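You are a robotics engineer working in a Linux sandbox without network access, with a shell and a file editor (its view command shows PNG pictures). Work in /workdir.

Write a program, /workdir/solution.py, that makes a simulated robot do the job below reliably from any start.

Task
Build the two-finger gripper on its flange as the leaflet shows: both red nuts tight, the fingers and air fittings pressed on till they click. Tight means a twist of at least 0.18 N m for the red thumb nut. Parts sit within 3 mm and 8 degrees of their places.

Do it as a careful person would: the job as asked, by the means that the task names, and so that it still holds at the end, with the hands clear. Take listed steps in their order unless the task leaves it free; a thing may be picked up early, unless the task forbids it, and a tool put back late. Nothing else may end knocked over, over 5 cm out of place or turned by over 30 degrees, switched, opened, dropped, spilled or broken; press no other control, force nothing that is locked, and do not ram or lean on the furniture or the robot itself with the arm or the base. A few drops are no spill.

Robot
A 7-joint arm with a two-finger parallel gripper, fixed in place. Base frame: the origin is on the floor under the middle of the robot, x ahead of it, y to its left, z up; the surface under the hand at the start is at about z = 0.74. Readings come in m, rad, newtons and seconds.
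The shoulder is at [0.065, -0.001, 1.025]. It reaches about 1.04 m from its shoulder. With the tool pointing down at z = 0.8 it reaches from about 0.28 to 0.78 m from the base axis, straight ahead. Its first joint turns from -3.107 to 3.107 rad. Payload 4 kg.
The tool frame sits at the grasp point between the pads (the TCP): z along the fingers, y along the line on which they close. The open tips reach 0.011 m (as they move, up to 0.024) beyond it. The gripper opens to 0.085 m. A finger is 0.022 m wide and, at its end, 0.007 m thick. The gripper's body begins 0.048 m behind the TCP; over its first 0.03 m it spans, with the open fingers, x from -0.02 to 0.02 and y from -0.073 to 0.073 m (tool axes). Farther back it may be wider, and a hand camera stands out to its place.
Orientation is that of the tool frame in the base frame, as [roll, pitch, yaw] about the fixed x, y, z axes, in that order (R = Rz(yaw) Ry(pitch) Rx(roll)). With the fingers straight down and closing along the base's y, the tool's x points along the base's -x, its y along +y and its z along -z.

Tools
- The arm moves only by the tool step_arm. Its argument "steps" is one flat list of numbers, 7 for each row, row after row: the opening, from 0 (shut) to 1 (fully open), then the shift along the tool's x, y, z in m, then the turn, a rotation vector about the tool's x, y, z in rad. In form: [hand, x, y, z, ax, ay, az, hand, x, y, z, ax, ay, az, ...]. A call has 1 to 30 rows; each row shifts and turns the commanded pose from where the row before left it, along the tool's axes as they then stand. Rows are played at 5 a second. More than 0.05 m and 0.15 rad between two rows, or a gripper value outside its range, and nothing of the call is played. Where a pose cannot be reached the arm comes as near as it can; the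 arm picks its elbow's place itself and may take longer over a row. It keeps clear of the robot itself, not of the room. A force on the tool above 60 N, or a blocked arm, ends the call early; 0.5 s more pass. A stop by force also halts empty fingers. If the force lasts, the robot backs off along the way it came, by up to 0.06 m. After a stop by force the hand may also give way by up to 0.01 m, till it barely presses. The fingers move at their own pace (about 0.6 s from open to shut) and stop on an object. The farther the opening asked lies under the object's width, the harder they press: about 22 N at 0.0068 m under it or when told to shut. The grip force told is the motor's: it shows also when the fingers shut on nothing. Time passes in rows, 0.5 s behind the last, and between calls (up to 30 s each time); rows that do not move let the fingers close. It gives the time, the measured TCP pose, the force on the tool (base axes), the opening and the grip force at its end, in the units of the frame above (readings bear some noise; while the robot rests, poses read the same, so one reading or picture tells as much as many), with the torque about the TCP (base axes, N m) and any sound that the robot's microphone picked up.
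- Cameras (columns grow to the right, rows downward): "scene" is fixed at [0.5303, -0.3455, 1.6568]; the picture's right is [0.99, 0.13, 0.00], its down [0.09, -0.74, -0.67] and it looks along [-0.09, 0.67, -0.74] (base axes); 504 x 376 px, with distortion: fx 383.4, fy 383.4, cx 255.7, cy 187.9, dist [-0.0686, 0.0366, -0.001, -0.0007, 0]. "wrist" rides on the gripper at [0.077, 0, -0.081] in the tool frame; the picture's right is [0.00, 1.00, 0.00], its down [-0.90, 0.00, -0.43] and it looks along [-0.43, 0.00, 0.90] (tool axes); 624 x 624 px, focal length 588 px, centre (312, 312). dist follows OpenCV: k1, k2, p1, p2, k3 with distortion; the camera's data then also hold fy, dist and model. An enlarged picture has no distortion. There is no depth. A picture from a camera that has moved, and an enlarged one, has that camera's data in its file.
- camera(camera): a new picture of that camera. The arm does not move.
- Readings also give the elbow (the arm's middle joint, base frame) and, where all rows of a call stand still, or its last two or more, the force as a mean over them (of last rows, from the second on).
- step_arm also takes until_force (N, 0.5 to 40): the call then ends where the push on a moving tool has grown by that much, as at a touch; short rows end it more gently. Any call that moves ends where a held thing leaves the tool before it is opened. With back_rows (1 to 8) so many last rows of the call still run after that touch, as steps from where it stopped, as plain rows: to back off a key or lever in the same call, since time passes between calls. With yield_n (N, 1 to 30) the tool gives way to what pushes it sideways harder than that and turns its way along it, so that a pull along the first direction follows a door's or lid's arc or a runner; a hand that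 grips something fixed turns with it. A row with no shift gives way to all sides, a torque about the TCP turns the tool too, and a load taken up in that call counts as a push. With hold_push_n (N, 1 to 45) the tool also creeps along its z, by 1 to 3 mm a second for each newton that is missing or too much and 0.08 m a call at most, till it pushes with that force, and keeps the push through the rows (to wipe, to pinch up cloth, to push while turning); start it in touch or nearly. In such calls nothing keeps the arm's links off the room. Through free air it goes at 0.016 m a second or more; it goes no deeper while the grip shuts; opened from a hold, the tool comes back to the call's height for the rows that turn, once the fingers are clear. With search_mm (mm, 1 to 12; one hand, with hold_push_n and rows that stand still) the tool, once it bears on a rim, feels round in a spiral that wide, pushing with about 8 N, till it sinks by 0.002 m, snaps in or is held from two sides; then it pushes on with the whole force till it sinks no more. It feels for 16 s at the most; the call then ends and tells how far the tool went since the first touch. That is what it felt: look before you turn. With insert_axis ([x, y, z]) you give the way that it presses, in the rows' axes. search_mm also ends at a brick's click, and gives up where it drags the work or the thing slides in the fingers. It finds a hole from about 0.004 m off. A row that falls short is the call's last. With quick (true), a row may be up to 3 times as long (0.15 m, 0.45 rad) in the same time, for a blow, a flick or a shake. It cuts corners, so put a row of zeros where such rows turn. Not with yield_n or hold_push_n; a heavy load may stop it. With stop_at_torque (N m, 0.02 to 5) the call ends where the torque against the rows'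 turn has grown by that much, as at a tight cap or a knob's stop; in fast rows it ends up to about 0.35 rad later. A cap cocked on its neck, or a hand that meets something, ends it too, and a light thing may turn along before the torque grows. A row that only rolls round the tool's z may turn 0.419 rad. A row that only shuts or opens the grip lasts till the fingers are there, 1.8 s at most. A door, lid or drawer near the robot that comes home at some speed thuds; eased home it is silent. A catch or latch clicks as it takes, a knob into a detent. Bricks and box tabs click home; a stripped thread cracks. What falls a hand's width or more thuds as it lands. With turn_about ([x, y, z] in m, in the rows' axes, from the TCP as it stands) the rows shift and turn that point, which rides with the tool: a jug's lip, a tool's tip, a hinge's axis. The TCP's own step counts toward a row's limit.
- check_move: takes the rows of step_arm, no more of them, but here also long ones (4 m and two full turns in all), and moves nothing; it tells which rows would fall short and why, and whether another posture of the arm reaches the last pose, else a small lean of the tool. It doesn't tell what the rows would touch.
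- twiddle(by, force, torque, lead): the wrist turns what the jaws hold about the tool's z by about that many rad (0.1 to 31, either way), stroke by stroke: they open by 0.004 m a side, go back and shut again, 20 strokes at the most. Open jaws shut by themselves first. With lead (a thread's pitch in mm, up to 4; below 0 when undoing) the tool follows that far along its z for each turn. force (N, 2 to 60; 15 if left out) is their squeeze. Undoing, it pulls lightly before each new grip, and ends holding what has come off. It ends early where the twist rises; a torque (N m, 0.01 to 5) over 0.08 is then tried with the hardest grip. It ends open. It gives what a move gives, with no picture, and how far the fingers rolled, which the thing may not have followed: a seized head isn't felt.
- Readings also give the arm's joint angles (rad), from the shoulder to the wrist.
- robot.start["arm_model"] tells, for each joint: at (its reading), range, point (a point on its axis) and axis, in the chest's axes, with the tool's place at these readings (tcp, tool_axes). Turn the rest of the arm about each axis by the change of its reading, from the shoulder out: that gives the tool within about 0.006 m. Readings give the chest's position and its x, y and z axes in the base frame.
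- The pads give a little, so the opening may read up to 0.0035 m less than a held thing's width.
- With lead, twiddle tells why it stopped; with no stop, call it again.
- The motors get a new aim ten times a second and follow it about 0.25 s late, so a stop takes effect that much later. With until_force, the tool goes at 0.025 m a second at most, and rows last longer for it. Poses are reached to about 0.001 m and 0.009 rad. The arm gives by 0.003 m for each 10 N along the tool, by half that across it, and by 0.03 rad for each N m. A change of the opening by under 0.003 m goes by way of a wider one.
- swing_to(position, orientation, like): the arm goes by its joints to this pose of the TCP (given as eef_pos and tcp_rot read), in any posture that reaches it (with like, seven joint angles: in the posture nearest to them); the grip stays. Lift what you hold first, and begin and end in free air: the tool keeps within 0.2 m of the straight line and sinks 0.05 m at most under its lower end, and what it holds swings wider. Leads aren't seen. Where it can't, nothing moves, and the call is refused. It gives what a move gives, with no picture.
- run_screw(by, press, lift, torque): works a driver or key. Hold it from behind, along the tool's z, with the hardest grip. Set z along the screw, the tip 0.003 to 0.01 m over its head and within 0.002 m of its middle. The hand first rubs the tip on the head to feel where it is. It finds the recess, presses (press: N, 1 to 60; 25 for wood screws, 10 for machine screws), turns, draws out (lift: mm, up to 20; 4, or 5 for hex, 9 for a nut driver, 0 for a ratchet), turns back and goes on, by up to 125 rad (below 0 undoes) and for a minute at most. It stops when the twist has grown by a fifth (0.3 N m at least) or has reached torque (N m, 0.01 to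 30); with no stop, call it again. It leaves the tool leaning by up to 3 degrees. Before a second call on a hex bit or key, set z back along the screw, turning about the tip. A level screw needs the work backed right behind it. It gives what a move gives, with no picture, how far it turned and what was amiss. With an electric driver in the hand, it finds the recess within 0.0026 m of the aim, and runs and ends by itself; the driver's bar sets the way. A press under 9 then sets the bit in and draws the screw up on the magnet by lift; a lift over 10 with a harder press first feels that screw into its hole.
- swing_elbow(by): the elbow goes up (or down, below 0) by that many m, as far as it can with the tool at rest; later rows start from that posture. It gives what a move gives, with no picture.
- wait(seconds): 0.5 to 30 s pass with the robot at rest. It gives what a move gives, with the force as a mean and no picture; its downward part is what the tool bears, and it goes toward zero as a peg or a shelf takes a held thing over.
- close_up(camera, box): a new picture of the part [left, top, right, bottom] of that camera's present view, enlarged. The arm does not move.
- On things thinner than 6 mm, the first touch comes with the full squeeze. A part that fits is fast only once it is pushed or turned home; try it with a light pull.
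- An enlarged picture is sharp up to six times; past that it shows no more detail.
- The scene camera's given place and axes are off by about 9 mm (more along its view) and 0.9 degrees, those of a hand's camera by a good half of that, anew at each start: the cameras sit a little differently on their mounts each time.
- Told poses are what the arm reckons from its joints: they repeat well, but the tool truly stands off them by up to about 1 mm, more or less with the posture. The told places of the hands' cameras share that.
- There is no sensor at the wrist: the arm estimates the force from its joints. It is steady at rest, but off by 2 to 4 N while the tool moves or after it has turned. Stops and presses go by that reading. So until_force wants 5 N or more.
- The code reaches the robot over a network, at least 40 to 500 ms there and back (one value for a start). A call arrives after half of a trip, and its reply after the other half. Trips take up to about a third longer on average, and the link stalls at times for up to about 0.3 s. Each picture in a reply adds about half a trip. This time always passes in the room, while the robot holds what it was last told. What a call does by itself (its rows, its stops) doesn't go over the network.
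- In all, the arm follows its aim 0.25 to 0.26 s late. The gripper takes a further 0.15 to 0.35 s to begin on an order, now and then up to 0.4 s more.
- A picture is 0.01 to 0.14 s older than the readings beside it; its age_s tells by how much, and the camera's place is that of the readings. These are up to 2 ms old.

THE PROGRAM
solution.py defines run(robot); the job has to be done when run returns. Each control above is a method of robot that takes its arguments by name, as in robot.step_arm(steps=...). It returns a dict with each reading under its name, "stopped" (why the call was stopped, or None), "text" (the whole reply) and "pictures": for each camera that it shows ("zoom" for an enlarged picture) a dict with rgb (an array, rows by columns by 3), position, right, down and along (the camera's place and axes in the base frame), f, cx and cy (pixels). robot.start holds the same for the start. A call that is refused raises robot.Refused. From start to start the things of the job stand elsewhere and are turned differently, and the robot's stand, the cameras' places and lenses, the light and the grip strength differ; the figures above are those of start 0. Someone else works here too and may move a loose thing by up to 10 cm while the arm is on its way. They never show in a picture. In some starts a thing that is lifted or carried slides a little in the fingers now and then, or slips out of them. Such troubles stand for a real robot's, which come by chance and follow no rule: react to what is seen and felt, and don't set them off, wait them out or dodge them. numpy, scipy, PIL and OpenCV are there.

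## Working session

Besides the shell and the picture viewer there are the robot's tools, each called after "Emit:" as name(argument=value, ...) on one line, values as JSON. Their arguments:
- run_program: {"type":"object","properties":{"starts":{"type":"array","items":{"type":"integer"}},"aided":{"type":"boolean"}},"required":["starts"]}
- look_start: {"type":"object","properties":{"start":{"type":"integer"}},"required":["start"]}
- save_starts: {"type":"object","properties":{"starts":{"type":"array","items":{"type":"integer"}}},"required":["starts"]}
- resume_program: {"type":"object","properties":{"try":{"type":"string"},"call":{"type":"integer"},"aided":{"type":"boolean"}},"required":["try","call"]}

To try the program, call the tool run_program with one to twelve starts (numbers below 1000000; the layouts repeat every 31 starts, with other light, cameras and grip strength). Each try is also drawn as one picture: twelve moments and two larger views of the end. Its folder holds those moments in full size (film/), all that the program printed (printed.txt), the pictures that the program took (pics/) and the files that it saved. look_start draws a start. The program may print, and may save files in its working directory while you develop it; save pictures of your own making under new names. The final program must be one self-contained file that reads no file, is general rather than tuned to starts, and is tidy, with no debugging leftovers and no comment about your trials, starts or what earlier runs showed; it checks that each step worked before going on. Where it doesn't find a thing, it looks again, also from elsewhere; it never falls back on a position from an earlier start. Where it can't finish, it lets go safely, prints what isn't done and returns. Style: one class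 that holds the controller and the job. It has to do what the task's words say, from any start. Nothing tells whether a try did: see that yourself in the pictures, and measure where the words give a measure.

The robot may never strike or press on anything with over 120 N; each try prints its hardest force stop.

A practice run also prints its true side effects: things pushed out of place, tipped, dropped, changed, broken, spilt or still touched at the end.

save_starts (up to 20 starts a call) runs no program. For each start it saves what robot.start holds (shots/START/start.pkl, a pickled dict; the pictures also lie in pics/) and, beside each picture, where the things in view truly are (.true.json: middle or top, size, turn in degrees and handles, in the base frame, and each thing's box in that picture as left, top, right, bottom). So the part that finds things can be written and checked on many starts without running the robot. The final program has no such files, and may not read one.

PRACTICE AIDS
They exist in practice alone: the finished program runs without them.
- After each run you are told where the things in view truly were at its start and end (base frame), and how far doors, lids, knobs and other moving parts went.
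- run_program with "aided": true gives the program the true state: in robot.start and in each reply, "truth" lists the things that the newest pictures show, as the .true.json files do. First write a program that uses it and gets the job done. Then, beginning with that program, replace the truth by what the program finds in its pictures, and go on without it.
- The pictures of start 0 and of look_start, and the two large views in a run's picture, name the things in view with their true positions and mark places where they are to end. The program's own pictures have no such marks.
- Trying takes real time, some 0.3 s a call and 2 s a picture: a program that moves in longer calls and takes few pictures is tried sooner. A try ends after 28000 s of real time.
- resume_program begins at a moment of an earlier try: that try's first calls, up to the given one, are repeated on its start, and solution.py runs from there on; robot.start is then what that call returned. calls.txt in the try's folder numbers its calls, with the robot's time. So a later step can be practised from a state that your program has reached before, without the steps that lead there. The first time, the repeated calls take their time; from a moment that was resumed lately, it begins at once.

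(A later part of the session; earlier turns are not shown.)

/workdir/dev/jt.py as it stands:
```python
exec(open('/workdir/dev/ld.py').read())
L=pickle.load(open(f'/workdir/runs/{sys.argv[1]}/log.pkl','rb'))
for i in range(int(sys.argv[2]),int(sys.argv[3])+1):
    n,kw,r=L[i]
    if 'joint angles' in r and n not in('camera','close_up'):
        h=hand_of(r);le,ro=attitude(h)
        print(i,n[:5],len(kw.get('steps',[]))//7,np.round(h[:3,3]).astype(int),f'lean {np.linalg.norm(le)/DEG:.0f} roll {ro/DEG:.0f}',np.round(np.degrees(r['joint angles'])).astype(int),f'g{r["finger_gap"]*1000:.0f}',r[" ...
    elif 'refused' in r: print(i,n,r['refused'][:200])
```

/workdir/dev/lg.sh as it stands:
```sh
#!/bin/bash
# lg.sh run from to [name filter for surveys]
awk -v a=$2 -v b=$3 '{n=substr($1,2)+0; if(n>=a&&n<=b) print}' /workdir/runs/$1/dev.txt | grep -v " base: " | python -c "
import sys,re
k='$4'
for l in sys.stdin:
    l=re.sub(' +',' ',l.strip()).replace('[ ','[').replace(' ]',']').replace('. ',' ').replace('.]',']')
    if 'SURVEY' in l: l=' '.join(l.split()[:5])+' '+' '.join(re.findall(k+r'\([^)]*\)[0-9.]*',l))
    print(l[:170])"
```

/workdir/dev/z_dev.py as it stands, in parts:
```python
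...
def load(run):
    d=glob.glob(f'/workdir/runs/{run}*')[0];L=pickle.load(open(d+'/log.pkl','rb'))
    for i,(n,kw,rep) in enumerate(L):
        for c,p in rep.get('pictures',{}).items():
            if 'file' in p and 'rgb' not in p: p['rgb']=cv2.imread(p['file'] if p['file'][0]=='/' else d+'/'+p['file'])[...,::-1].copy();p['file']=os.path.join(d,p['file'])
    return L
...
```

```bash
cd /workdir/dev; python jt.py 023_start7 220 262; python - <<'EOF'
import pickle
L=pickle.load(open('/workdir/runs/023_start7/log.pkl','rb'))
print(L[0][2]['arm_model'])
EOF
```

```text
220 step_ 5 [265 533 830] lean 60 roll -4 [114  64  53 134   8 -58 -54] g60  
221 swing 0 [265 533 831] lean 60 roll -4 [ 48  59 -39 132 -25 -74  32] g60  
222 step_ 20 [257 648 788] lean 30 roll -98 [  41   79  -65   51 -144  -67   72] g60  
225 step_ 4 [256 648 774] lean 29 roll -99 [  41   79  -64   52 -143  -65   71] g60  
226 step_ 26 [256 648 762] lean 29 roll -99 [  41   80  -64   52 -142  -64   72] g60  stopped in row 18: the force on the tool changed b
227 step_ 1 [257 648 762] lean 29 roll -99 [  41   80  -64   52 -142  -64   71] g70  
228 step_ 8 [257 649 822] lean 29 roll -99 [  41   76  -66   51 -144  -69   70] g70  
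229 step_ 3 [257 649 822] lean 29 roll -99 [  41   76  -66   51 -144  -69   70] g85  
230 swing 0 [257 649 822] lean 29 roll -99 [  41   75  -64   51 -145  -69   70] g85  
231 step_ 15 [254 672 838] lean 0 roll -9 [  63   75  -62   29 -122  -90  151] g85  
234 step_ 4 [254 673 807] lean 0 roll -9 [  63   77  -62   31 -121  -87  151] g18  
235 step_ 8 [254 673 777] lean 0 roll -9 [  62   79  -61   33 -120  -85  150] g18  
236 step_ 1 [254 674 777] lean 0 roll -9 [  62   79  -61   32 -120  -85  150] g8  
237 step_ 4 [253 673 797] lean 0 roll -9 [  62   78  -62   32 -120  -86  150] g8  
238 step_ 5 [254 673 853] lean 0 roll -9 [  64   74  -63   27 -121  -92  153] g8  
239 swing 0 [254 673 853] lean 0 roll -9 [  65   73  -55   27 -128  -91  154] g8  
240 step_ 14 [317 527 852] lean 0 roll 43 [  37   86 -108   70  -87 -108  175] g8  
241 step_ 8 [317 526 865] lean 0 roll 43 [  37   84 -106   69  -90 -107  175] g8  
242 step_ 8 [318 525 877] lean 0 roll 43 [  37   83 -107   68  -90 -109  175] g8  
243 step_ 8 [319 526 896] lean 1 roll 42 [  40   87 -119   66  -81 -118  175] g8  
244 step_ 7 [317 524 931] lean 1 roll 42 [  40   82 -118   64  -85 -118  175] g8  
245 step_ 9 [318 524 932] lean 1 roll -134 [  41   52  -52   64 -141  -81   18] g8  
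246 step_ 3 [317 524 931] lean 1 roll -134 [  41   52  -53   64 -141  -81   18] g8  
247 swing 0 [317 524 931] lean 1 roll -134 [  45   49  -42   64 -150  -77   23] g8  
248 step_ 20 [274 556 808] lean 0 roll -4 [  43   67  -63   69 -122  -75  137] g8  
251 step_ 4 [274 556 792] lean 0 roll -4 [  43   69  -63   70 -121  -74  136] g8  
252 step_ 25 [275 556 778] lean 0 roll -3 [  43   70  -62   70 -120  -73  136] g8  stopped in row 20: the force on the tool changed b
253 step_ 1 [275 556 778] lean 0 roll -3 [  43   70  -62   70 -120  -73  136] g18  
254 step_ 8 [275 556 837] lean 0 roll -3 [  43   65  -65   68 -123  -78  138] g18  
255 step_ 3 [275 556 837] lean 0 roll -3 [  43   65  -65   68 -123  -78  138] g85  
256 step_ 10 [ 404  465 1030] lean 25 roll -0 [  14   41  -76   87 -122  -65  133] g85  
258 step_ 3 [ 404  465 1030] lean 25 roll -0 [  14   41  -76   87 -122  -65  133] g85  
259 step_ 7 [ 297  574 1030] lean 25 roll -0 [  33   46  -74   78 -119  -68  135] g85  
261 step_ 3 [ 297  574 1030] lean 25 roll -0 [  33   46  -74   78 -119  -68  135] g85  
262 step_ 7 [ 192  686 1030] lean 25 roll -0 [  54   53  -71   60 -116  -74  143] g85  
{'at': [0.65973, 0.42848, -0.14224, 1.4584, 0.06039, 1.26117, 2.33193], 'range': [[-3.05433, 3.05433], [-2.19911, 2.19911], [-3.05433, 3.05433], [0.03491, 2.53073], [-3.05433, 3.05433], [-2.04204, 2.04204], [-3.05433, 3.05433]], 'point': [[0.06, 0.0, -0.1284], [0.0633, -0.0042, 0.0], [0.1363, 0.0443, 0.1914], [0.2008, 0.1023, 0.3831], [0.3334, 0.2503, 0.3196], [0.4029, 0.3233, 0.2871], [0.4024, 0.3233, 0.1196]], 'axis': [[0.0, 0.0, 1.0], [-0.6129, 0.7902, 0.0], [-0.3283, -0.2547, -0.9096], [-0.7085, 0.7032, 0.0589], [-0.6575, -0.6882, 0.3066], [-0.7227, 0.6911, 0.0014], [0.0024, 0.0005, 1.0]], 'slides': [False, False, False, False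, False, False, False], 'tcp': [0.402, 0.3233, -0.0224], 'tool_axes': [[-1.0, 0.002, 0.0024], [0.002, 1.0, -0.0005], [-0.0024, -0.0005, -1.0]]}
```

```bash
cd /workdir; dev/lg.sh 023_start2 80 560 rack | grep -v "held rack\|built pinion" | cut -c1-150 | head -90
```

```text
#82 PLAN rack t 124.3 at [493 398 740] up 1.00 cost 0.1/7.8 gap 18 pt (20, 0, 18) lean 0/0 roll 20/-82
#85 guess rack[0.95, 0.88, 0.35, 0.38]: score 0.95 n 150 d [0.08 0.36 0.48] [-0.1 -0 0.3]
#86 loose rack: score 0.87 n 972 d [0.02 0.22 0.01] [-0.1 -0 0.6]
#90 picked gap 8.0 force 36.7
#97 INSERT rack aside [0 0] height 9.50 clicked False shift [-0.04 -0.35] off [0.79 0.87] F [-0.1, -1.7, -0.1]
#104 INSERT rack aside [-0.1 0] height 10.44 clicked False shift [-0.13 -0.35] off [0.2 -0.05] F [0.5, -0.1, -0.6]
#111 INSERT rack aside [-0.6 0] height 8.33 clicked False shift [-0.62 -0.35] off [0.46 0.28] F [1.2, -1.3, 0.3]
#118 INSERT rack aside [-0.5 -0.5] height 9.19 clicked False shift [-0.54 -0.85] off [-0.17 0.52] F [-0.8, 0.4, 2.5]
#125 INSERT rack aside [0.1 -0.8] height 9.50 clicked False shift [0.11 -1.15] off [0.03 0.23] F [-0.3, -1.3, -0.3]
#132 INSERT rack aside [0.9 -0.3] height 9.67 clicked False shift [0.9 -0.65] off [-0.66 0.07] F [1.0, -2.9, -0.4]
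#139 INSERT rack aside [-0.4 0.9] height 9.52 clicked False shift [-0.38 0.55] off [-0.05 0.32] F [0.3, -0.4, -1.6]
#146 INSERT rack aside [1 -0.3] height 7.68 clicked False shift [1 -0.65] off [0.2 0.85] F [-1.0, -1.0, -0.1]
#153 INSERT rack aside [-0.7 -0.8] height 8.80 clicked False shift [-0.68 -1.15] off [-0.25 0.96] F [-1.1, 2.8, -0.7]
#160 INSERT rack aside [0.9 -0.5] height 9.09 clicked False shift [0.9 -0.85] off [0.31 -0.39] F [0.7, -0.1, -1.5]
#167 INSERT rack aside [-0.6 -0.9] height 9.13 clicked False shift [-0.59 -1.25] off [0.13 0.44] F [1.8, 1.1, 0.2]
#174 INSERT rack aside [0.9 -0.2] height 7.59 clicked False shift [0.91 -0.55] off [0.51 1.13] F [0.3, -1.7, -2.0]
#175 RECOVER
#214 SURVEY 1 cpu 12 rack(253,217)0.85 rack(376,525)0.84
#214 PLAN rack t 292.2 at [253 217 740] up 1.00 cost 0.2/7.9 gap 18 pt (20, 0, 18) lean 0/0 roll -32/98
#217 guess rack[0.9, 0.84, 0.3, 0.26]: score 0.90 n 144 d [-0.43 -0.19 -0.22] [0.1 -0 0.2]
#218 loose rack: score 0.83 n 1004 d [-0.36 -0.29 0.01] [0.1 -0 0]
#222 picked gap 8.0 force 37.0
#229 INSERT rack aside [0 0] height -0.51 clicked False shift [-0.06 -0.35] off [-0.25 0.06] F [-0.3, -1.3, 5.7]
#234 built rack: score 0.84 n 974 d [-0.48 0.56 -0.92] [-3.1 0 0.1]
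#234 PLAN rack t 334.0 at [376 525 740] up 1.00 cost 0.1/8.2 gap 18 pt (20, 0, 18) lean 0/0 roll 6/93
#237 guess rack[0.92, 0.85, 0.33, 0.4]: score 0.92 n 150 d [-0.1 0.07 0.28] [-0 -0.1 0.1]
#238 loose rack: score 0.83 n 940 d [-0.17 0.08 0] [-0 -0.1 0.3]
#242 picked gap 8.0 force 37.0
#244 FORCED DROP rack table [386 543 847]
#246 RECOVER
#287 propped rack: score 0.66 n 87 d [18.61 30.44 -17.49] [74 41.3 29]
#296 propped rack: score 0.33 n 444 d [14.11 -3.78 -19.53] [49.4 74.6 -74.1]
#306 propped rack: score 0.13 n 496 d [9.15 -19.58 -15.37] [9.1 -68.5 49.8]
#315 propped rack: score 0.62 n 132 d [15.39 -0.29 -27.51] [19.7 87.6 100.2]
#315 SURVEY 1 cpu 59 rack(344,386 up0.1 PROPPED z764)
#315 PLAN rack none [344 386 764]
#318 guess rack[0.43]: score 0.43 n 18 d [0.63 -0.28 0.13] [-1.5 -4.6 -1]
#318 RECOVER
#359 propped rack: score 0.16 n 311 d [-19.62 8.14 -10.39] [-113.6 76.3 71.2]
#368 propped rack: score 0.53 n 170 d [8.02 -20.53 -25.79] [47.3 85.1 -32.2]
#377 propped rack: score 0.14 n 320 d [11.69 3.69 -12.28] [105.1 25.6 -119.3]
#386 propped rack: score 0.50 n 310 d [-6.95 7.6 -18.65] [154.5 -63.7 2.9]
#386 SURVEY 2 cpu 59 
#386 RECOVER
#428 propped rack: score 0.15 n 346 d [0.35 16.66 -16.65] [-3.4 -96.3 -7]
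#437 propped rack: score 0.85 n 80 d [19.8 0 -16.16] [42.1 98.7 103]
#437 SURVEY 3 cpu 35 rack(374,278 up0.0 PROPPED z766)
#437 PLAN rack none [374 278 766]
#440 guess rack[0.65]: score 0.65 n 54 d [-5.96 -6.54 -5.14] [24.5 -13.5 -3.5]
#441 loose rack: score 0.49 n 268 d [-4.01 -7.41 -1.03] [1.7 -7.9 0.6]
#441 RECOVER
#485 propped rack: score 0.30 n 271 d [15.51 -21.89 -8.36] [-33.5 98.3 37.9]
#494 propped rack: score 0.35 n 299 d [-9.79 -8.68 -16.16] [120.7 50.1 -87.2]
#503 propped rack: score 0.58 n 46 d [10.23 6.96 -28.55] [-1 -37.5 40.2]
#512 propped rack: score 0.57 n 158 d [7.17 -18.35 -20.91] [86.2 0.7 -65.7]
#512 SURVEY 4 cpu 66 rack(452,275 up0.8 PROPPED z740)
#512 PLAN rack none [452 275 740]
#515 guess rack[0.33]: score 0.33 n 38 d [0.4 -0.26 -2.51] [10.6 -6.3 6.7]
#515 RECOVER
#547 SURVEY 5 cpu 12 rack(906,-26)0.62
#547 PLAN rack t 926.8 at [906 -26 740] up 1.00 cost 15.3/35.7 gap 70 pt (0, 0, 6.5) lean 60/60 roll 43/-90 PARK
#550 guess rack[0.36, 0.2, 0.26, 0.48]: score 0.48 n 86 d [-1.45 5.67 -8.1] [-91.3 -85.7 -125.1]
#550 RECOVER
```

```bash
cd /workdir; dev/lg.sh 023_start2 60 130 rack | grep  "held\|built\|INS" | cut -c1-130; cd dev; python jt.py 023_start2 90 112; cat > ov.py <<'EOF'
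import sys,glob,cv2,numpy as np
fs=[f for a in sys.argv[2:] for f in sorted(glob.glob(f'/workdir/runs/{sys.argv[1]}/{a}*'))]
ims=[cv2.putText(cv2.resize(cv2.imread(f),(480,480),interpolation=cv2.INTER_AREA),f.split('/')[-1],(5,20),0,0.6,(0,255,255),2) for f in fs]
c=3 if len(ims)>4 else 2;ims+=[ims[0]*0]*(-len(ims)%c)
cv2.imwrite('/tmp/m.png',np.vstack([np.hstack(ims[i:i+c]) for i in range(0,len(ims),c)]))
EOF
ls ../runs/023_start2 | grep "^o0[7-9]\|^o10"; python ov.py 023_start2 o08[0-2]_built o09[3-5] p093 o234
```

```text
#63 built housing: score 0.87 n 613 d [-0.02 -0.01 0.05] [-0.1 0 -0]
#75 held pinion: score 0.82 n 980 d [-0.3 0.03 -0.02] [-0 -0.5 -0.1]
#77 INSERT pinion aside [0 0] height 5.63 clicked False shift [0 0] off [0.21 0.11] F [-1.9, 0.0, 0.6]
#82 built pinion: score 0.84 n 956 d [0.01 0.17 -0.32] [-0 0.4 0.2]
#94 held rack: score 0.82 n 600 d [-0.18 -0.38 -0.04] [-0.4 -0.3 1.1]
#95 built pinion: score 0.81 n 286 d [-0.12 0.14 0.05] [-0.1 -0 0]
#97 INSERT rack aside [0 0] height 9.50 clicked False shift [-0.04 -0.35] off [0.79 0.87] F [-0.1, -1.7, -0.1]
#101 held rack: score 0.79 n 616 d [-0.9 -0.17 -0.1] [-0.9 -2.5 0.2]
#102 built pinion: score 0.80 n 246 d [0.14 -0.05 0.03] [-0.1 -0 -0.1]
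#104 INSERT rack aside [-0.1 0] height 10.44 clicked False shift [-0.13 -0.35] off [0.2 -0.05] F [0.5, -0.1, -0.6]
#108 held rack: score 0.82 n 610 d [0.11 0.05 -0.11] [-0.5 -0 0.2]
#109 built pinion: score 0.81 n 222 d [0.03 -0.04 0] [-0 -0.2 -0]
#111 INSERT rack aside [-0.6 0] height 8.33 clicked False shift [-0.62 -0.35] off [0.46 0.28] F [1.2, -1.3, 0.3]
#115 held rack: score 0.80 n 642 d [-0.32 -0.01 -0.05] [-0.6 -1.2 -0]
#116 built pinion: score 0.80 n 228 d [0.07 0.06 0] [-0 -0.1 0.1]
#118 INSERT rack aside [-0.5 -0.5] height 9.19 clicked False shift [-0.54 -0.85] off [-0.17 0.52] F [-0.8, 0.4, 2.5]
#122 held rack: score 0.80 n 644 d [-0.01 0.02 -0.04] [0.1 -0.2 -0]
#123 built pinion: score 0.82 n 210 d [-0.04 0.08 -0] [0.1 -0.1 -0.2]
#125 INSERT rack aside [0.1 -0.8] height 9.50 clicked False shift [0.11 -1.15] off [0.03 0.23] F [-0.3, -1.3, -0.3]
#129 held rack: score 0.81 n 642 d [-0.16 -0.01 -0.06] [0.2 -0.4 0]
#130 built pinion: score 0.81 n 216 d [-0.03 0.07 0.01] [-0 -0.1 0]
90 step_ 4 [503 416 798] lean 0 roll 21 [ 33  56 -21  67  20  60   5] g8  
91 step_ 4 [503 416 838] lean 0 roll 21 [ 33  53 -22  65  19  65   6] g8  
92 step_ 17 [434 326 825] lean 0 roll -82 [ 43  39   4  94  -3  47 -83] g8  
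96 step_ 4 [433 325 816] lean 0 roll -81 [ 43  40   4  95  -3  45 -83] g8  
97 step_ 18 [434 325 810] lean 0 roll -81 [ 43  41   3  95  -3  44 -82] g8  stopped in row 12: the force on the tool changed b
98 step_ 4 [433 325 816] lean 0 roll -81 [ 43  40   4  95  -3  45 -82] g8  
99 step_ 3 [433 325 825] lean 1 roll -80 [ 44  39   4  95  -3  46 -82] g8  
103 step_ 4 [432 325 816] lean 3 roll -81 [ 46  39   6  97  -1  43 -85] g8  
104 step_ 17 [432 325 812] lean 3 roll -81 [ 46  40   6  97  -1  42 -85] g8  stopped in row 10: the force on the tool changed b
105 step_ 4 [432 325 818] lean 3 roll -81 [ 46  39   6  97  -1  43 -85] g8  
106 step_ 3 [432 325 824] lean 3 roll -81 [ 46  39   6  96  -1  44 -85] g8  
110 step_ 4 [431 325 816] lean 4 roll -81 [ 46  39   6  98  -1  41 -85] g8  
111 step_ 18 [432 325 810] lean 3 roll -81 [ 46  40   5  98  -2  41 -84] g8  stopped in row 13: the force on the tool changed b
112 step_ 4 [432 325 818] lean 3 roll -81 [ 47  39   6  97  -1  42 -85] g8  
o075_held_pinion.jpg
o082_built_pinion.jpg
o086_loose_rack.jpg
o094_held_rack.jpg
o095_built_pinion.jpg
o1003_propped_nut.jpg
o1007_loose_nut.jpg
o1015_held_nut.jpg
o101_held_rack.jpg
o102_built_pinion.jpg
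o1056_guess_nut.jpg
o108_held_rack.jpg
o1098_propped_nut.jpg
o109_built_pinion.jpg
```

View /tmp/m.png

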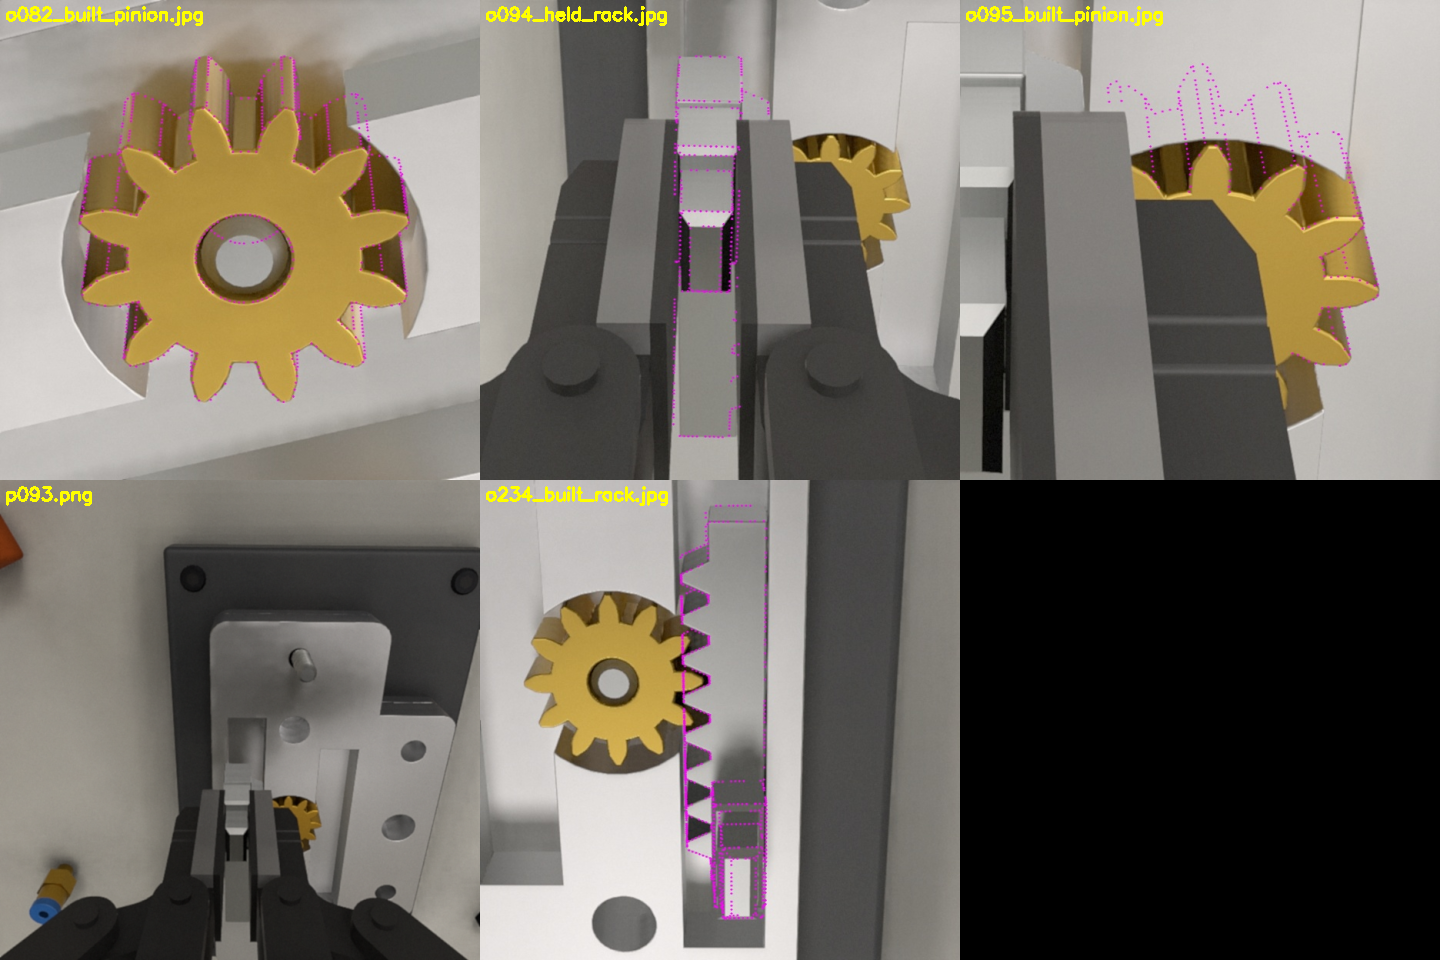

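```bash
cd /workdir; grep -h "held rack" runs/02[23]*/dev.txt | sed 's/  */ /g' | awk 'NR<=60' | cut -d' ' -f1,5- | cut -c1-70 | grep -v "^#1[0-7][0-9] 0.[78]" | head -30; python -c "
import cv2,numpy as np
a=cv2.imread('runs/023_start2/p094.png');b=cv2.imread('runs/023_start2/o094_held_rack.jpg');print(a.shape)
f=lambda i:cv2.resize(i[40:600,200:400],None,fx=1.8,fy=1.8,interpolation=cv2.INTER_CUBIC)
c=cv2.imread('runs/023_start2/p226.png');d=cv2.imread('runs/023_start2/o226_held_rack.jpg')
cv2.imwrite('/tmp/m.png',np.hstack([f(a),f(b),f(c),f(d)]))"; grep "#226" runs/023_start2/dev.txt
```

```text
#96 0.90 n 794 d [ 0.12 -0.28 -0.06] [-0.1 -0.5 -0.2]
#117 0.95 n 846 d [-0.04 -0.03 -0.13] [0.7 0.3 0.2]
#95 0.83 n 668 d [ 0.13 0.04 -0.05] [-1.6 -0.2 0.3]
#95 0.92 n 798 d [-0.34 -0.1 -0.02] [ 0.4 -0.3 -0. ]
#116 0.93 n 802 d [-0.15 -0.04 -0.08] [ 0.3 -0.2 0.2]
#182 0.83 n 790 d [-0.15 -0.07 0.13] [ 0.7 0.9 -0.2]
#202 0.81 n 560 d [-0.49 -0.34 0.1 ] [-0.2 0. 0.7]
#209 0.80 n 604 d [-0.1 0.19 0.12] [ 0.3 -0.2 -1.1]
#216 0.81 n 580 d [-0.14 -0.33 0.1 ] [-0.6 0. 1.2]
#94 0.82 n 600 d [-0.18 -0.38 -0.04] [-0.4 -0.3 1.1]
#180 0.77 n 618 d [ 0.64 -0.01 -0.03] [ 0.2 1.1 -0.1]
#226 0.91 n 794 d [-0.36 -0.1 -0.11] [ 0.2 0.2 -0.1]
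#595 0.88 n 1578 d [-0.14 -0. -0.11] [ 0.1 -0.2 -0.1]
#611 0.93 n 774 d [-0.13 -0.07 -0.06] [ 0.4 -0. 0.1]
#196 0.96 n 832 d [-0.41 -0.2 -0.05] [ 0.8 -0.3 -0.4]
#224 0.56 n 562 d [ 0.07 -0.1 -0.01] [-1.4 0.8 -0.4]
#185 0.87 n 580 d [-0.54 0.04 0.03] [0.1 0.1 0. ]
#205 0.96 n 642 d [-0.11 0. -0.01] [ 0.5 -0.1 0.2]
#224 0.95 n 1514 d [0.64 0. 0.3 ] [-0.4 -1. -0.1]
#250 0.88 n 596 d [-0.27 -0.04 0.05] [-0.2 0. 0.1]
#305 0.89 n 612 d [-0.33 -0.04 -0. ] [-0.1 0.1 0.1]
(624, 624, 3)
#226 held rack: score 0.91 n 794 d [-0.36 -0.1  -0.11] [ 0.2  0.2 -0.1]
#226 base: score 0.91 n 801 d [ 0.14  0.28 -0.1 ] [-0.   0.   0.1]
```

View /tmp/m.png

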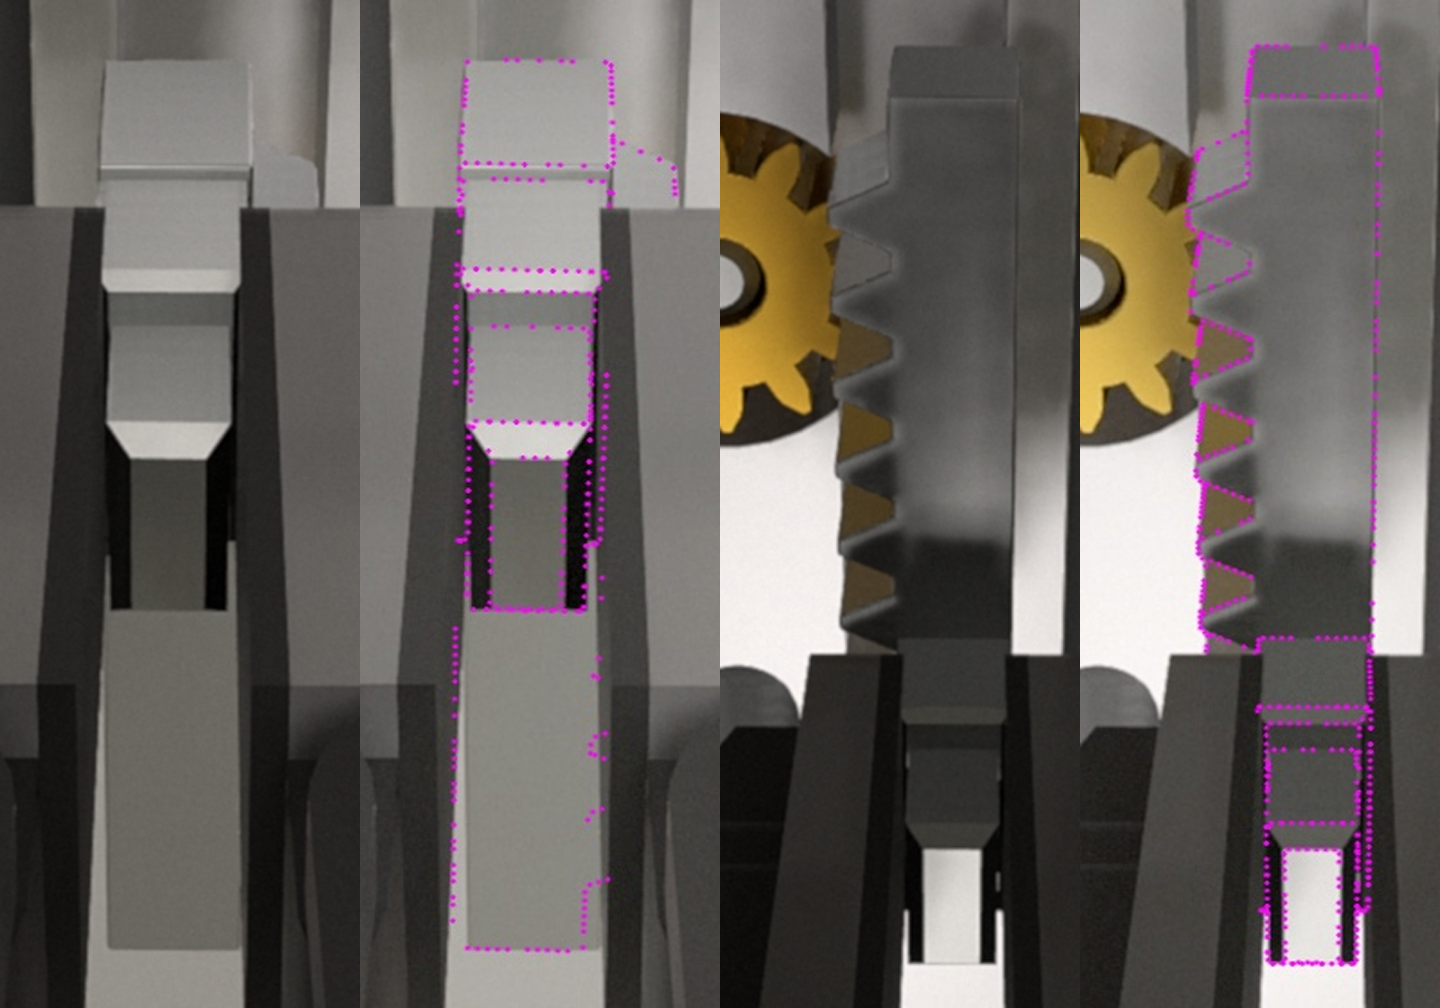

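```bash
cd /workdir; dev/lg.sh 023_start2 560 600 rack | cut -c1-150 | head -6; echo; dev/lg.sh 023_start2 740 1100 nut | grep -v "propped nut" | cut -c1-150 | sed -n '/FORCED DROP nut/,$p' | head -50
```

```text
#582 SURVEY 6 cpu 13 rack(421,617 up-0.0)0.86
#582 PLAN rack t 984.3 at [421 617 744] up -0.00 cost 7.5/27.9 gap 70 pt (0, 0, 6.5) lean 30/60 roll 115/-91 PARK
#585 guess rack[0.88, 0.41, 0.82, 0.4]: score 0.88 n 227 d [-0.35 -1.21 0.44] [0.1 -0 0]
#586 loose rack: score 0.83 n 1576 d [-0.12 -1.27 0.07] [0.1 -0 -0.1]
#590 picked gap 60.0 force 36.2
#595 held rack: score 0.88 n 1578 d [-0.14 -0 -0.11] [0.1 -0.2 -0.1]

#803 FORCED DROP nut table [494 148 841]
#805 RECOVER
#837 SURVEY 1 cpu 5 nut(535,183)0.94
#837 PLAN nut t 1564.0 at [535 183 740] up 1.00 cost 0.1/0.1 gap 35.4 pt (0, 0, 11) lean 0/0 roll 4/-2
#840 guess nut[0.93, 0.87, 0.73, 0.65, 0.44]: score 0.93 n 138 d [0.23 0.05 -4.02] [0 -0 0.2]
#841 loose nut: score 0.66 n 492 d [1.75 0.68 -0.04] [0 -0 0.2]
#845 picked gap 25.6 force 36.6
#849 held nut: score 0.48 n 500 d [1.44 0.08 0.09] [-0 2.3 -0]
#849 slid nut: score 0.71 n 370 d [-1.86 -0.01 3.98] [0.3 -0.8 0]
#849 RECOVER
#854 held nut: score 0.71 n 500 d [0.07 -0.02 0.06] [0.1 0.7 -0]
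#888 SURVEY 2 cpu 7 nut(512,415)0.9
#888 PLAN nut t 1638.5 at [512 415 740] up 1.00 cost 0.0/0.1 gap 35.4 pt (0, 0, 11) lean 0/0 roll -0/13
#891 guess nut[0.94, 0.88, 0.73, 0.7, 0.45]: score 0.94 n 138 d [0.39 0.05 -3.99] [-0.1 -0 -1.6]
#892 loose nut: score 0.64 n 492 d [1.69 1.03 -0.03] [-0.1 -0 -1.6]
#896 picked gap 26.0 force 36.3
#900 held nut: score 0.55 n 466 d [1.37 -0.47 0.1] [0.7 1.8 -0]
#900 slid nut: score 0.73 n 368 d [-1.8 -0.04 4.12] [0.6 -0.6 0]
#902 INSERT nut aside [0 0] height -3.06 clicked False shift [0 0] off [-0.01 0.11] F [-0.2, -1.6, 1.2]
#903 t 1729.3 heard None stop the grip shut on nothing gap 12.0 at [354 377 817] F [3.2, -0.1, 0.6]
#904 RECOVER
#945 SURVEY 3 cpu 10 nut(352,377 PROPPED z778)
#945 PLAN nut t 1787.3 at [352 377 778] up 1.00 cost 3.4/6.9 gap 35.4 pt (0, 0, 11) lean 0/3 roll 175/163
#948 guess nut[0.89]: score 0.89 n 137 d [0.06 0.65 -0.27] [3.1 -1.9 -0.7]
#949 loose nut: score 0.74 n 492 d [-0.56 0.22 1.01] [2.4 -1.4 0.3]
#953 picked gap 25.6 force 36.7
#957 held nut: score 0.63 n 500 d [0.03 0.05 0.14] [0.2 1.1 -0]
#959 INSERT nut aside [0 0] height 4.20 clicked False shift [0 0] off [-0.8 0.08] F [-1.6, 0.3, 0.1]
#960 t 1852.7 heard None stop the grip shut on nothing gap 11.6 at [351 378 818] F [6.1, 4.4, -3.8]
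#961 RECOVER
#1003 SURVEY 4 cpu 9 nut(352,379 PROPPED z778)
#1003 PLAN nut t 1911.6 at [352 379 778] up 1.00 cost 17.2/20.3 gap 35.4 pt (0, 0, 11) lean 5/1 roll -31/13
#1006 guess nut[0.85]: score 0.85 n 143 d [-0.05 -0.42 -0.33] [-5.2 0.8 0.4]
#1007 loose nut: score 0.72 n 492 d [0.43 -0.33 0.49] [-5 -0.3 1.1]
#1011 picked gap 25.6 force 36.6
#1015 held nut: score 0.68 n 500 d [0.48 0 0.18] [-0.4 0.6 0]
#1017 INSERT nut aside [0 0] height -3.14 clicked False shift [0 0] off [-0.21 0.14] F [3.5, -1.8, 2.1]
#1020 t 2102.2 heard None stop the grip shut on nothing gap 11.6 at [353 377 817] F [2.6, 0.4, 2.4]
#1021 RECOVER
#1053 SURVEY 5 cpu 5 nut(740,-215 up0.0)0.64
#1053 PLAN nut t 2142.7 at [740 -215 753] up 0.00 cost 8.4/28.8 gap 35.4 pt (0, 0, 11) lean 30/60 roll -122/82 PARK
#1056 guess nut[0.34, 0.33, 0.26, 0.37, 0.26]: score 0.37 n 112 d [-2.53 1.21 -3.88] [-56.5 -46 160.6]
#1056 RECOVER
#1098 SURVEY 6 cpu 11 nut(353,378 PROPPED z778)
#1098 PLAN nut t 2216.7 at [353 378 778] up 1.00 cost 3.7/6.4 gap 35.4 pt (0, 0, 11) lean 0/1 roll 45/13
```

```bash
cd /workdir; dev/lg.sh 023_start1 225 620 dowel | grep -v "propped \|guess" | cut -c1-150 | sed -n '/FORCED DROP dowel/,$p' | head -40;  dev/lg.sh 023_start1 1200 1700 dowel | grep -v "propped \|guess" | cut -c1-150 | tail -32
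```

```text
#235 FORCED DROP dowel table [253 474 845]
#237 RECOVER
#269 SURVEY 1 cpu 9 dowel(266,481 up-0.0)0.89 dowel(30,434)0.76
#269 PLAN dowel t 500.7 at [30 434 740] up 1.00 cost 0.1/15.4 gap 20 pt (0, 0, 15.5) lean 0/0 roll -7/-10
#274 loose dowel: score 0.95 n 612 d [-0.58 0.48 -0.06] [-0.1 -0 5.3]
#278 picked gap 10.1 force 29.0
#282 held dowel: score 0.80 n 604 d [-0.37 0.03 0.18] [-0.3 -0.3 -0]
#284 INSERT dowel aside [0 0] height 1.14 clicked False shift [0 0] off [0.02 0.15] F [-0.4, -1.6, 0.3]
#289 built dowel: score 0.90 n 432 d [0.15 0.02 -0.13] [0.2 0.3 0]
#289 PLAN dowel t 547.4 at [266 481 745] up -0.00 cost 2.2/2.8 gap 29.5 pt (0, 0, 9.8) lean 0/0 roll 16/-97 PARK
#293 loose dowel: score 0.77 n 440 d [0.05 0.91 -0.06] [-0 0 -1.3]
#297 picked gap 19.6 force 28.8
#301 held dowel: score 0.76 n 380 d [-0.46 -0.47 0.07] [-0.1 2.3 -0]
#305 PLAN dowel t 581.5 at [442 464 745] up 0.00 cost 1.4/2.3 gap 29.5 pt (0, 0, 9.8) lean 0/0 roll 83/76 PARK
#309 loose dowel: score 0.82 n 436 d [-1.44 2.11 -0.11] [-0 0 0]
#313 picked gap 19.6 force 28.7
#317 held dowel: score 0.76 n 380 d [-0.15 -0.58 0.07] [-0.1 0.7 -0]
#321 PLAN dowel t 615.4 at [389 516 745] up 0.00 cost 1.3/1.8 gap 29.5 pt (0, 0, 9.8) lean 0/0 roll 76/83 PARK
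#324 loose dowel: score 0.84 n 436 d [0.05 0.42 -0.11] [-0 -0 0.3]
#328 picked gap 19.6 force 29.0
#332 held dowel: score 0.76 n 392 d [0.08 -0.57 0.11] [-0.2 -2.4 -0]
#336 PLAN dowel t 642.9 at [442 464 745] up 0.00 cost 1.4/2.3 gap 29.5 pt (0, 0, 9.8) lean 0/0 roll 83/76 PARK
#339 loose dowel: score 0.84 n 444 d [1.08 -0.32 -0.1] [-0 -0 0.1]
#343 picked gap 19.6 force 28.5
#347 held dowel: score 0.74 n 380 d [0.28 -0.59 -0.01] [0.1 -5.2 -0]
#351 PLAN dowel t 670.6 at [389 516 745] up 0.00 cost 1.3/1.8 gap 29.5 pt (0, 0, 9.8) lean 0/0 roll 76/83 PARK
#354 loose dowel: score 0.83 n 444 d [0.32 -0.07 -0.11] [-0 0 0.3]
#358 picked gap 19.6 force 28.9
#362 held dowel: score 0.75 n 380 d [-0.16 -0.57 -0.02] [-0.3 -0.3 -0]
#366 PLAN dowel t 697.7 at [442 464 745] up 0.00 cost 1.4/2.3 gap 29.5 pt (0, 0, 9.8) lean 0/0 roll 83/76 PARK
#369 loose dowel: score 0.86 n 444 d [0.69 0.73 -0.12] [-0 -0 -0.2]
#373 picked gap 19.6 force 29.0
#377 held dowel: score 0.75 n 380 d [0.27 -0.58 0.12] [-0.1 7.3 -0]
#381 PLAN dowel t 724.8 at [389 516 745] up 0.00 cost 1.3/1.8 gap 29.5 pt (0, 0, 9.8) lean 0/0 roll 76/83 PARK
#384 loose dowel: score 0.84 n 436 d [-0.52 1.56 -0.1] [0 -0 -0]
#388 picked gap 19.6 force 28.6
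#392 held dowel: score 0.76 n 384 d [0.3 -0.58 0.01] [-0.1 -0.8 -0]
#396 PLAN dowel t 752.1 at [442 464 745] up 0.00 cost 1.4/2.3 gap 29.5 pt (0, 0, 9.8) lean 0/0 roll 83/76 PARK
#399 loose dowel: score 0.82 n 444 d [1.36 -0.65 -0.1] [-0 -0 0.4]
#403 picked gap 19.6 force 28.4
#1408 held dowel: score 0.75 n 380 d [-0.1 -0.59 0.25] [0 6.1 -0]
#1412 PLAN dowel t 2767.2 at [443 463 745] up 0.00 cost 1.4/7.1 gap 29.5 pt (0, 0, 9.8) lean 0/0 roll 83/46 PARK
#1415 loose dowel: score 0.85 n 436 d [2.02 -1.5 -0.09] [0 0 -0.1]
#1419 picked gap 19.6 force 28.5
#1423 held dowel: score 0.74 n 380 d [-0.1 0.48 -0.06] [0.4 -3.1 0]
#1427 PLAN dowel t 2794.9 at [393 510 745] up 0.00 cost 12.2/51.5 gap 20 pt (0, 0, 15.5) lean 30/60 roll 137/34 PARK
#1431 loose dowel: score 0.78 n 596 d [-0.96 -4.28 -0.06] [-0 0 0.6]
#1431 PLAN dowel t 2801.2 at [392 506 745] up 0.00 cost 12.2/51.5 gap 20 pt (0, 0, 15.5) lean 30/60 roll 138/34 PARK
#1434 loose dowel: score 0.83 n 612 d [0.36 0.19 0.02] [-0 0 0.1]
#1437 t 2812.5 heard None stop stopped in row 1: the held thing left the tool; the commanded pose is now the measured one gap 0.0 at [367 505 770] F [
#1437 RECOVER
#1469 SURVEY 6 cpu 8 dowel(395,506 up-0.0)0.88
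#1469 PLAN dowel t 2865.1 at [395 506 745] up -0.00 cost 22.9/42.9 gap 20 pt (0, 0, 15.5) lean 60/30 roll -50/-12 PARK
#1473 loose dowel: score 0.88 n 436 d [0.12 0.1 -0.1] [0 -0 2.4]
#1478 RECOVER
#1511 SURVEY 7 cpu 8 dowel(403,516 up-0.0)0.86
#1511 PLAN dowel t 2947.5 at [403 516 745] up -0.00 cost 12.3/32.4 gap 20 pt (0, 0, 15.5) lean 30/60 roll 152/18 PARK
#1515 loose dowel: score 0.76 n 596 d [-1.08 -0.24 -0.07] [-0 0 2.9]
#1518 RECOVER
#1550 SURVEY 8 cpu 8 dowel(407,518 up-0.0)0.87
#1550 PLAN dowel t 3023.8 at [407 518 745] up -0.00 cost 17.5/37.8 gap 20 pt (0, 0, 15.5) lean 31/60 roll 151/-61 PARK
#1554 loose dowel: score 0.74 n 596 d [-1.78 -0.91 -0.06] [-0 0.1 -2.4]
#1557 RECOVER
#1590 SURVEY 9 cpu 9 dowel(508,136 up-0.0)0.96
#1590 PLAN dowel t 3102.7 at [508 136 745] up -0.00 cost 1.2/2.0 gap 29.5 pt (0, 0, 9.8) lean 0/0 roll -36/-78 PARK
#1594 loose dowel: score 0.65 n 234 d [4.45 -1.44 -0.02] [-0.1 0 0.5]
#1594 PLAN dowel t 3117.1 at [512 134 745] up 0.00 cost 1.2/1.9 gap 29.5 pt (0, 0, 9.8) lean 0/0 roll -35/-78 PARK
#1597 loose dowel: score 0.67 n 276 d [0.34 0.22 0.01] [-0 -0 -0]
#1601 picked gap 20.0 force 28.9
#1605 held dowel: score 0.49 n 384 d [0.66 -0.4 -0.06] [0.1 -0.1 -0]
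#1609 PLAN dowel t 3146.5 at [504 266 745] up 0.00 cost 22.7/43.0 gap 20 pt (0, 0, 15.5) lean 60/30 roll 7/72 PARK
#1612 RECOVER
```

```bash
cd /workdir/dev; python jt.py 023_start1 1433 1438;python jt.py 023_start1 1473 1478; python jt.py 023_start1 1515 1518; python ov.py 023_start2 p841 o841 p849 p584; cp /tmp/m.png /tmp/m1.png; python ov.py 023_start1 p1433 p1472 p1514 o1605;  python -c "
import cv2,numpy as np
cv2.imwrite('/tmp/m.png',cv2.resize(np.hstack([cv2.imread('/tmp/m1.png'),cv2.imread('/tmp/m.png')]),None,fx=.8,fy=.8,interpolation=cv2.INTER_AREA))"
```

```text
1435 step_ 4 [367 503 797] lean 30 roll 138 [ 59  52 -25  89  66  54  71] g20  
1436 step_ 8 [367 504 766] lean 30 roll 138 [ 60  55 -23  89  69  52  68] g20  
1437 step_ 1 [367 505 770] lean 30 roll 137 [ 60  55 -23  89  68  53  69] g0  stopped in row 1: the held thing left the tool; th
1438 step_ 1 [367 505 770] lean 30 roll 137 [ 60  55 -23  89  68  53  68] g6  
1474 step_ 3 [363 477 835] lean 25 roll -0 [ 59  36   0 107  11  13 -16] g20  
1475 step_ 11 [363 506 822] lean 60 roll -47 [122  78  68  96 -11  28 -76] g20  
1476 step_ 4 [363 505 791] lean 60 roll -47 [122  82  67  95 -12  26 -78] g20  
1477 step_ 8 [363 505 762] lean 60 roll -47 [121  85  65  94 -13  26 -80] g20  
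1478 step_ 1 [363 505 762] lean 60 roll -47 [121  85  65  94 -13  26 -80] g0  
1516 step_ 4 [378 506 796] lean 30 roll 155 [ 49  52 -34  96  81  49  77] g20  
1517 step_ 8 [379 506 767] lean 31 roll 155 [ 50  55 -33  97  86  49  72] g20  
1518 step_ 1 [379 507 770] lean 31 roll 155 [ 50  55 -33  97  85  49  72] g0  
```

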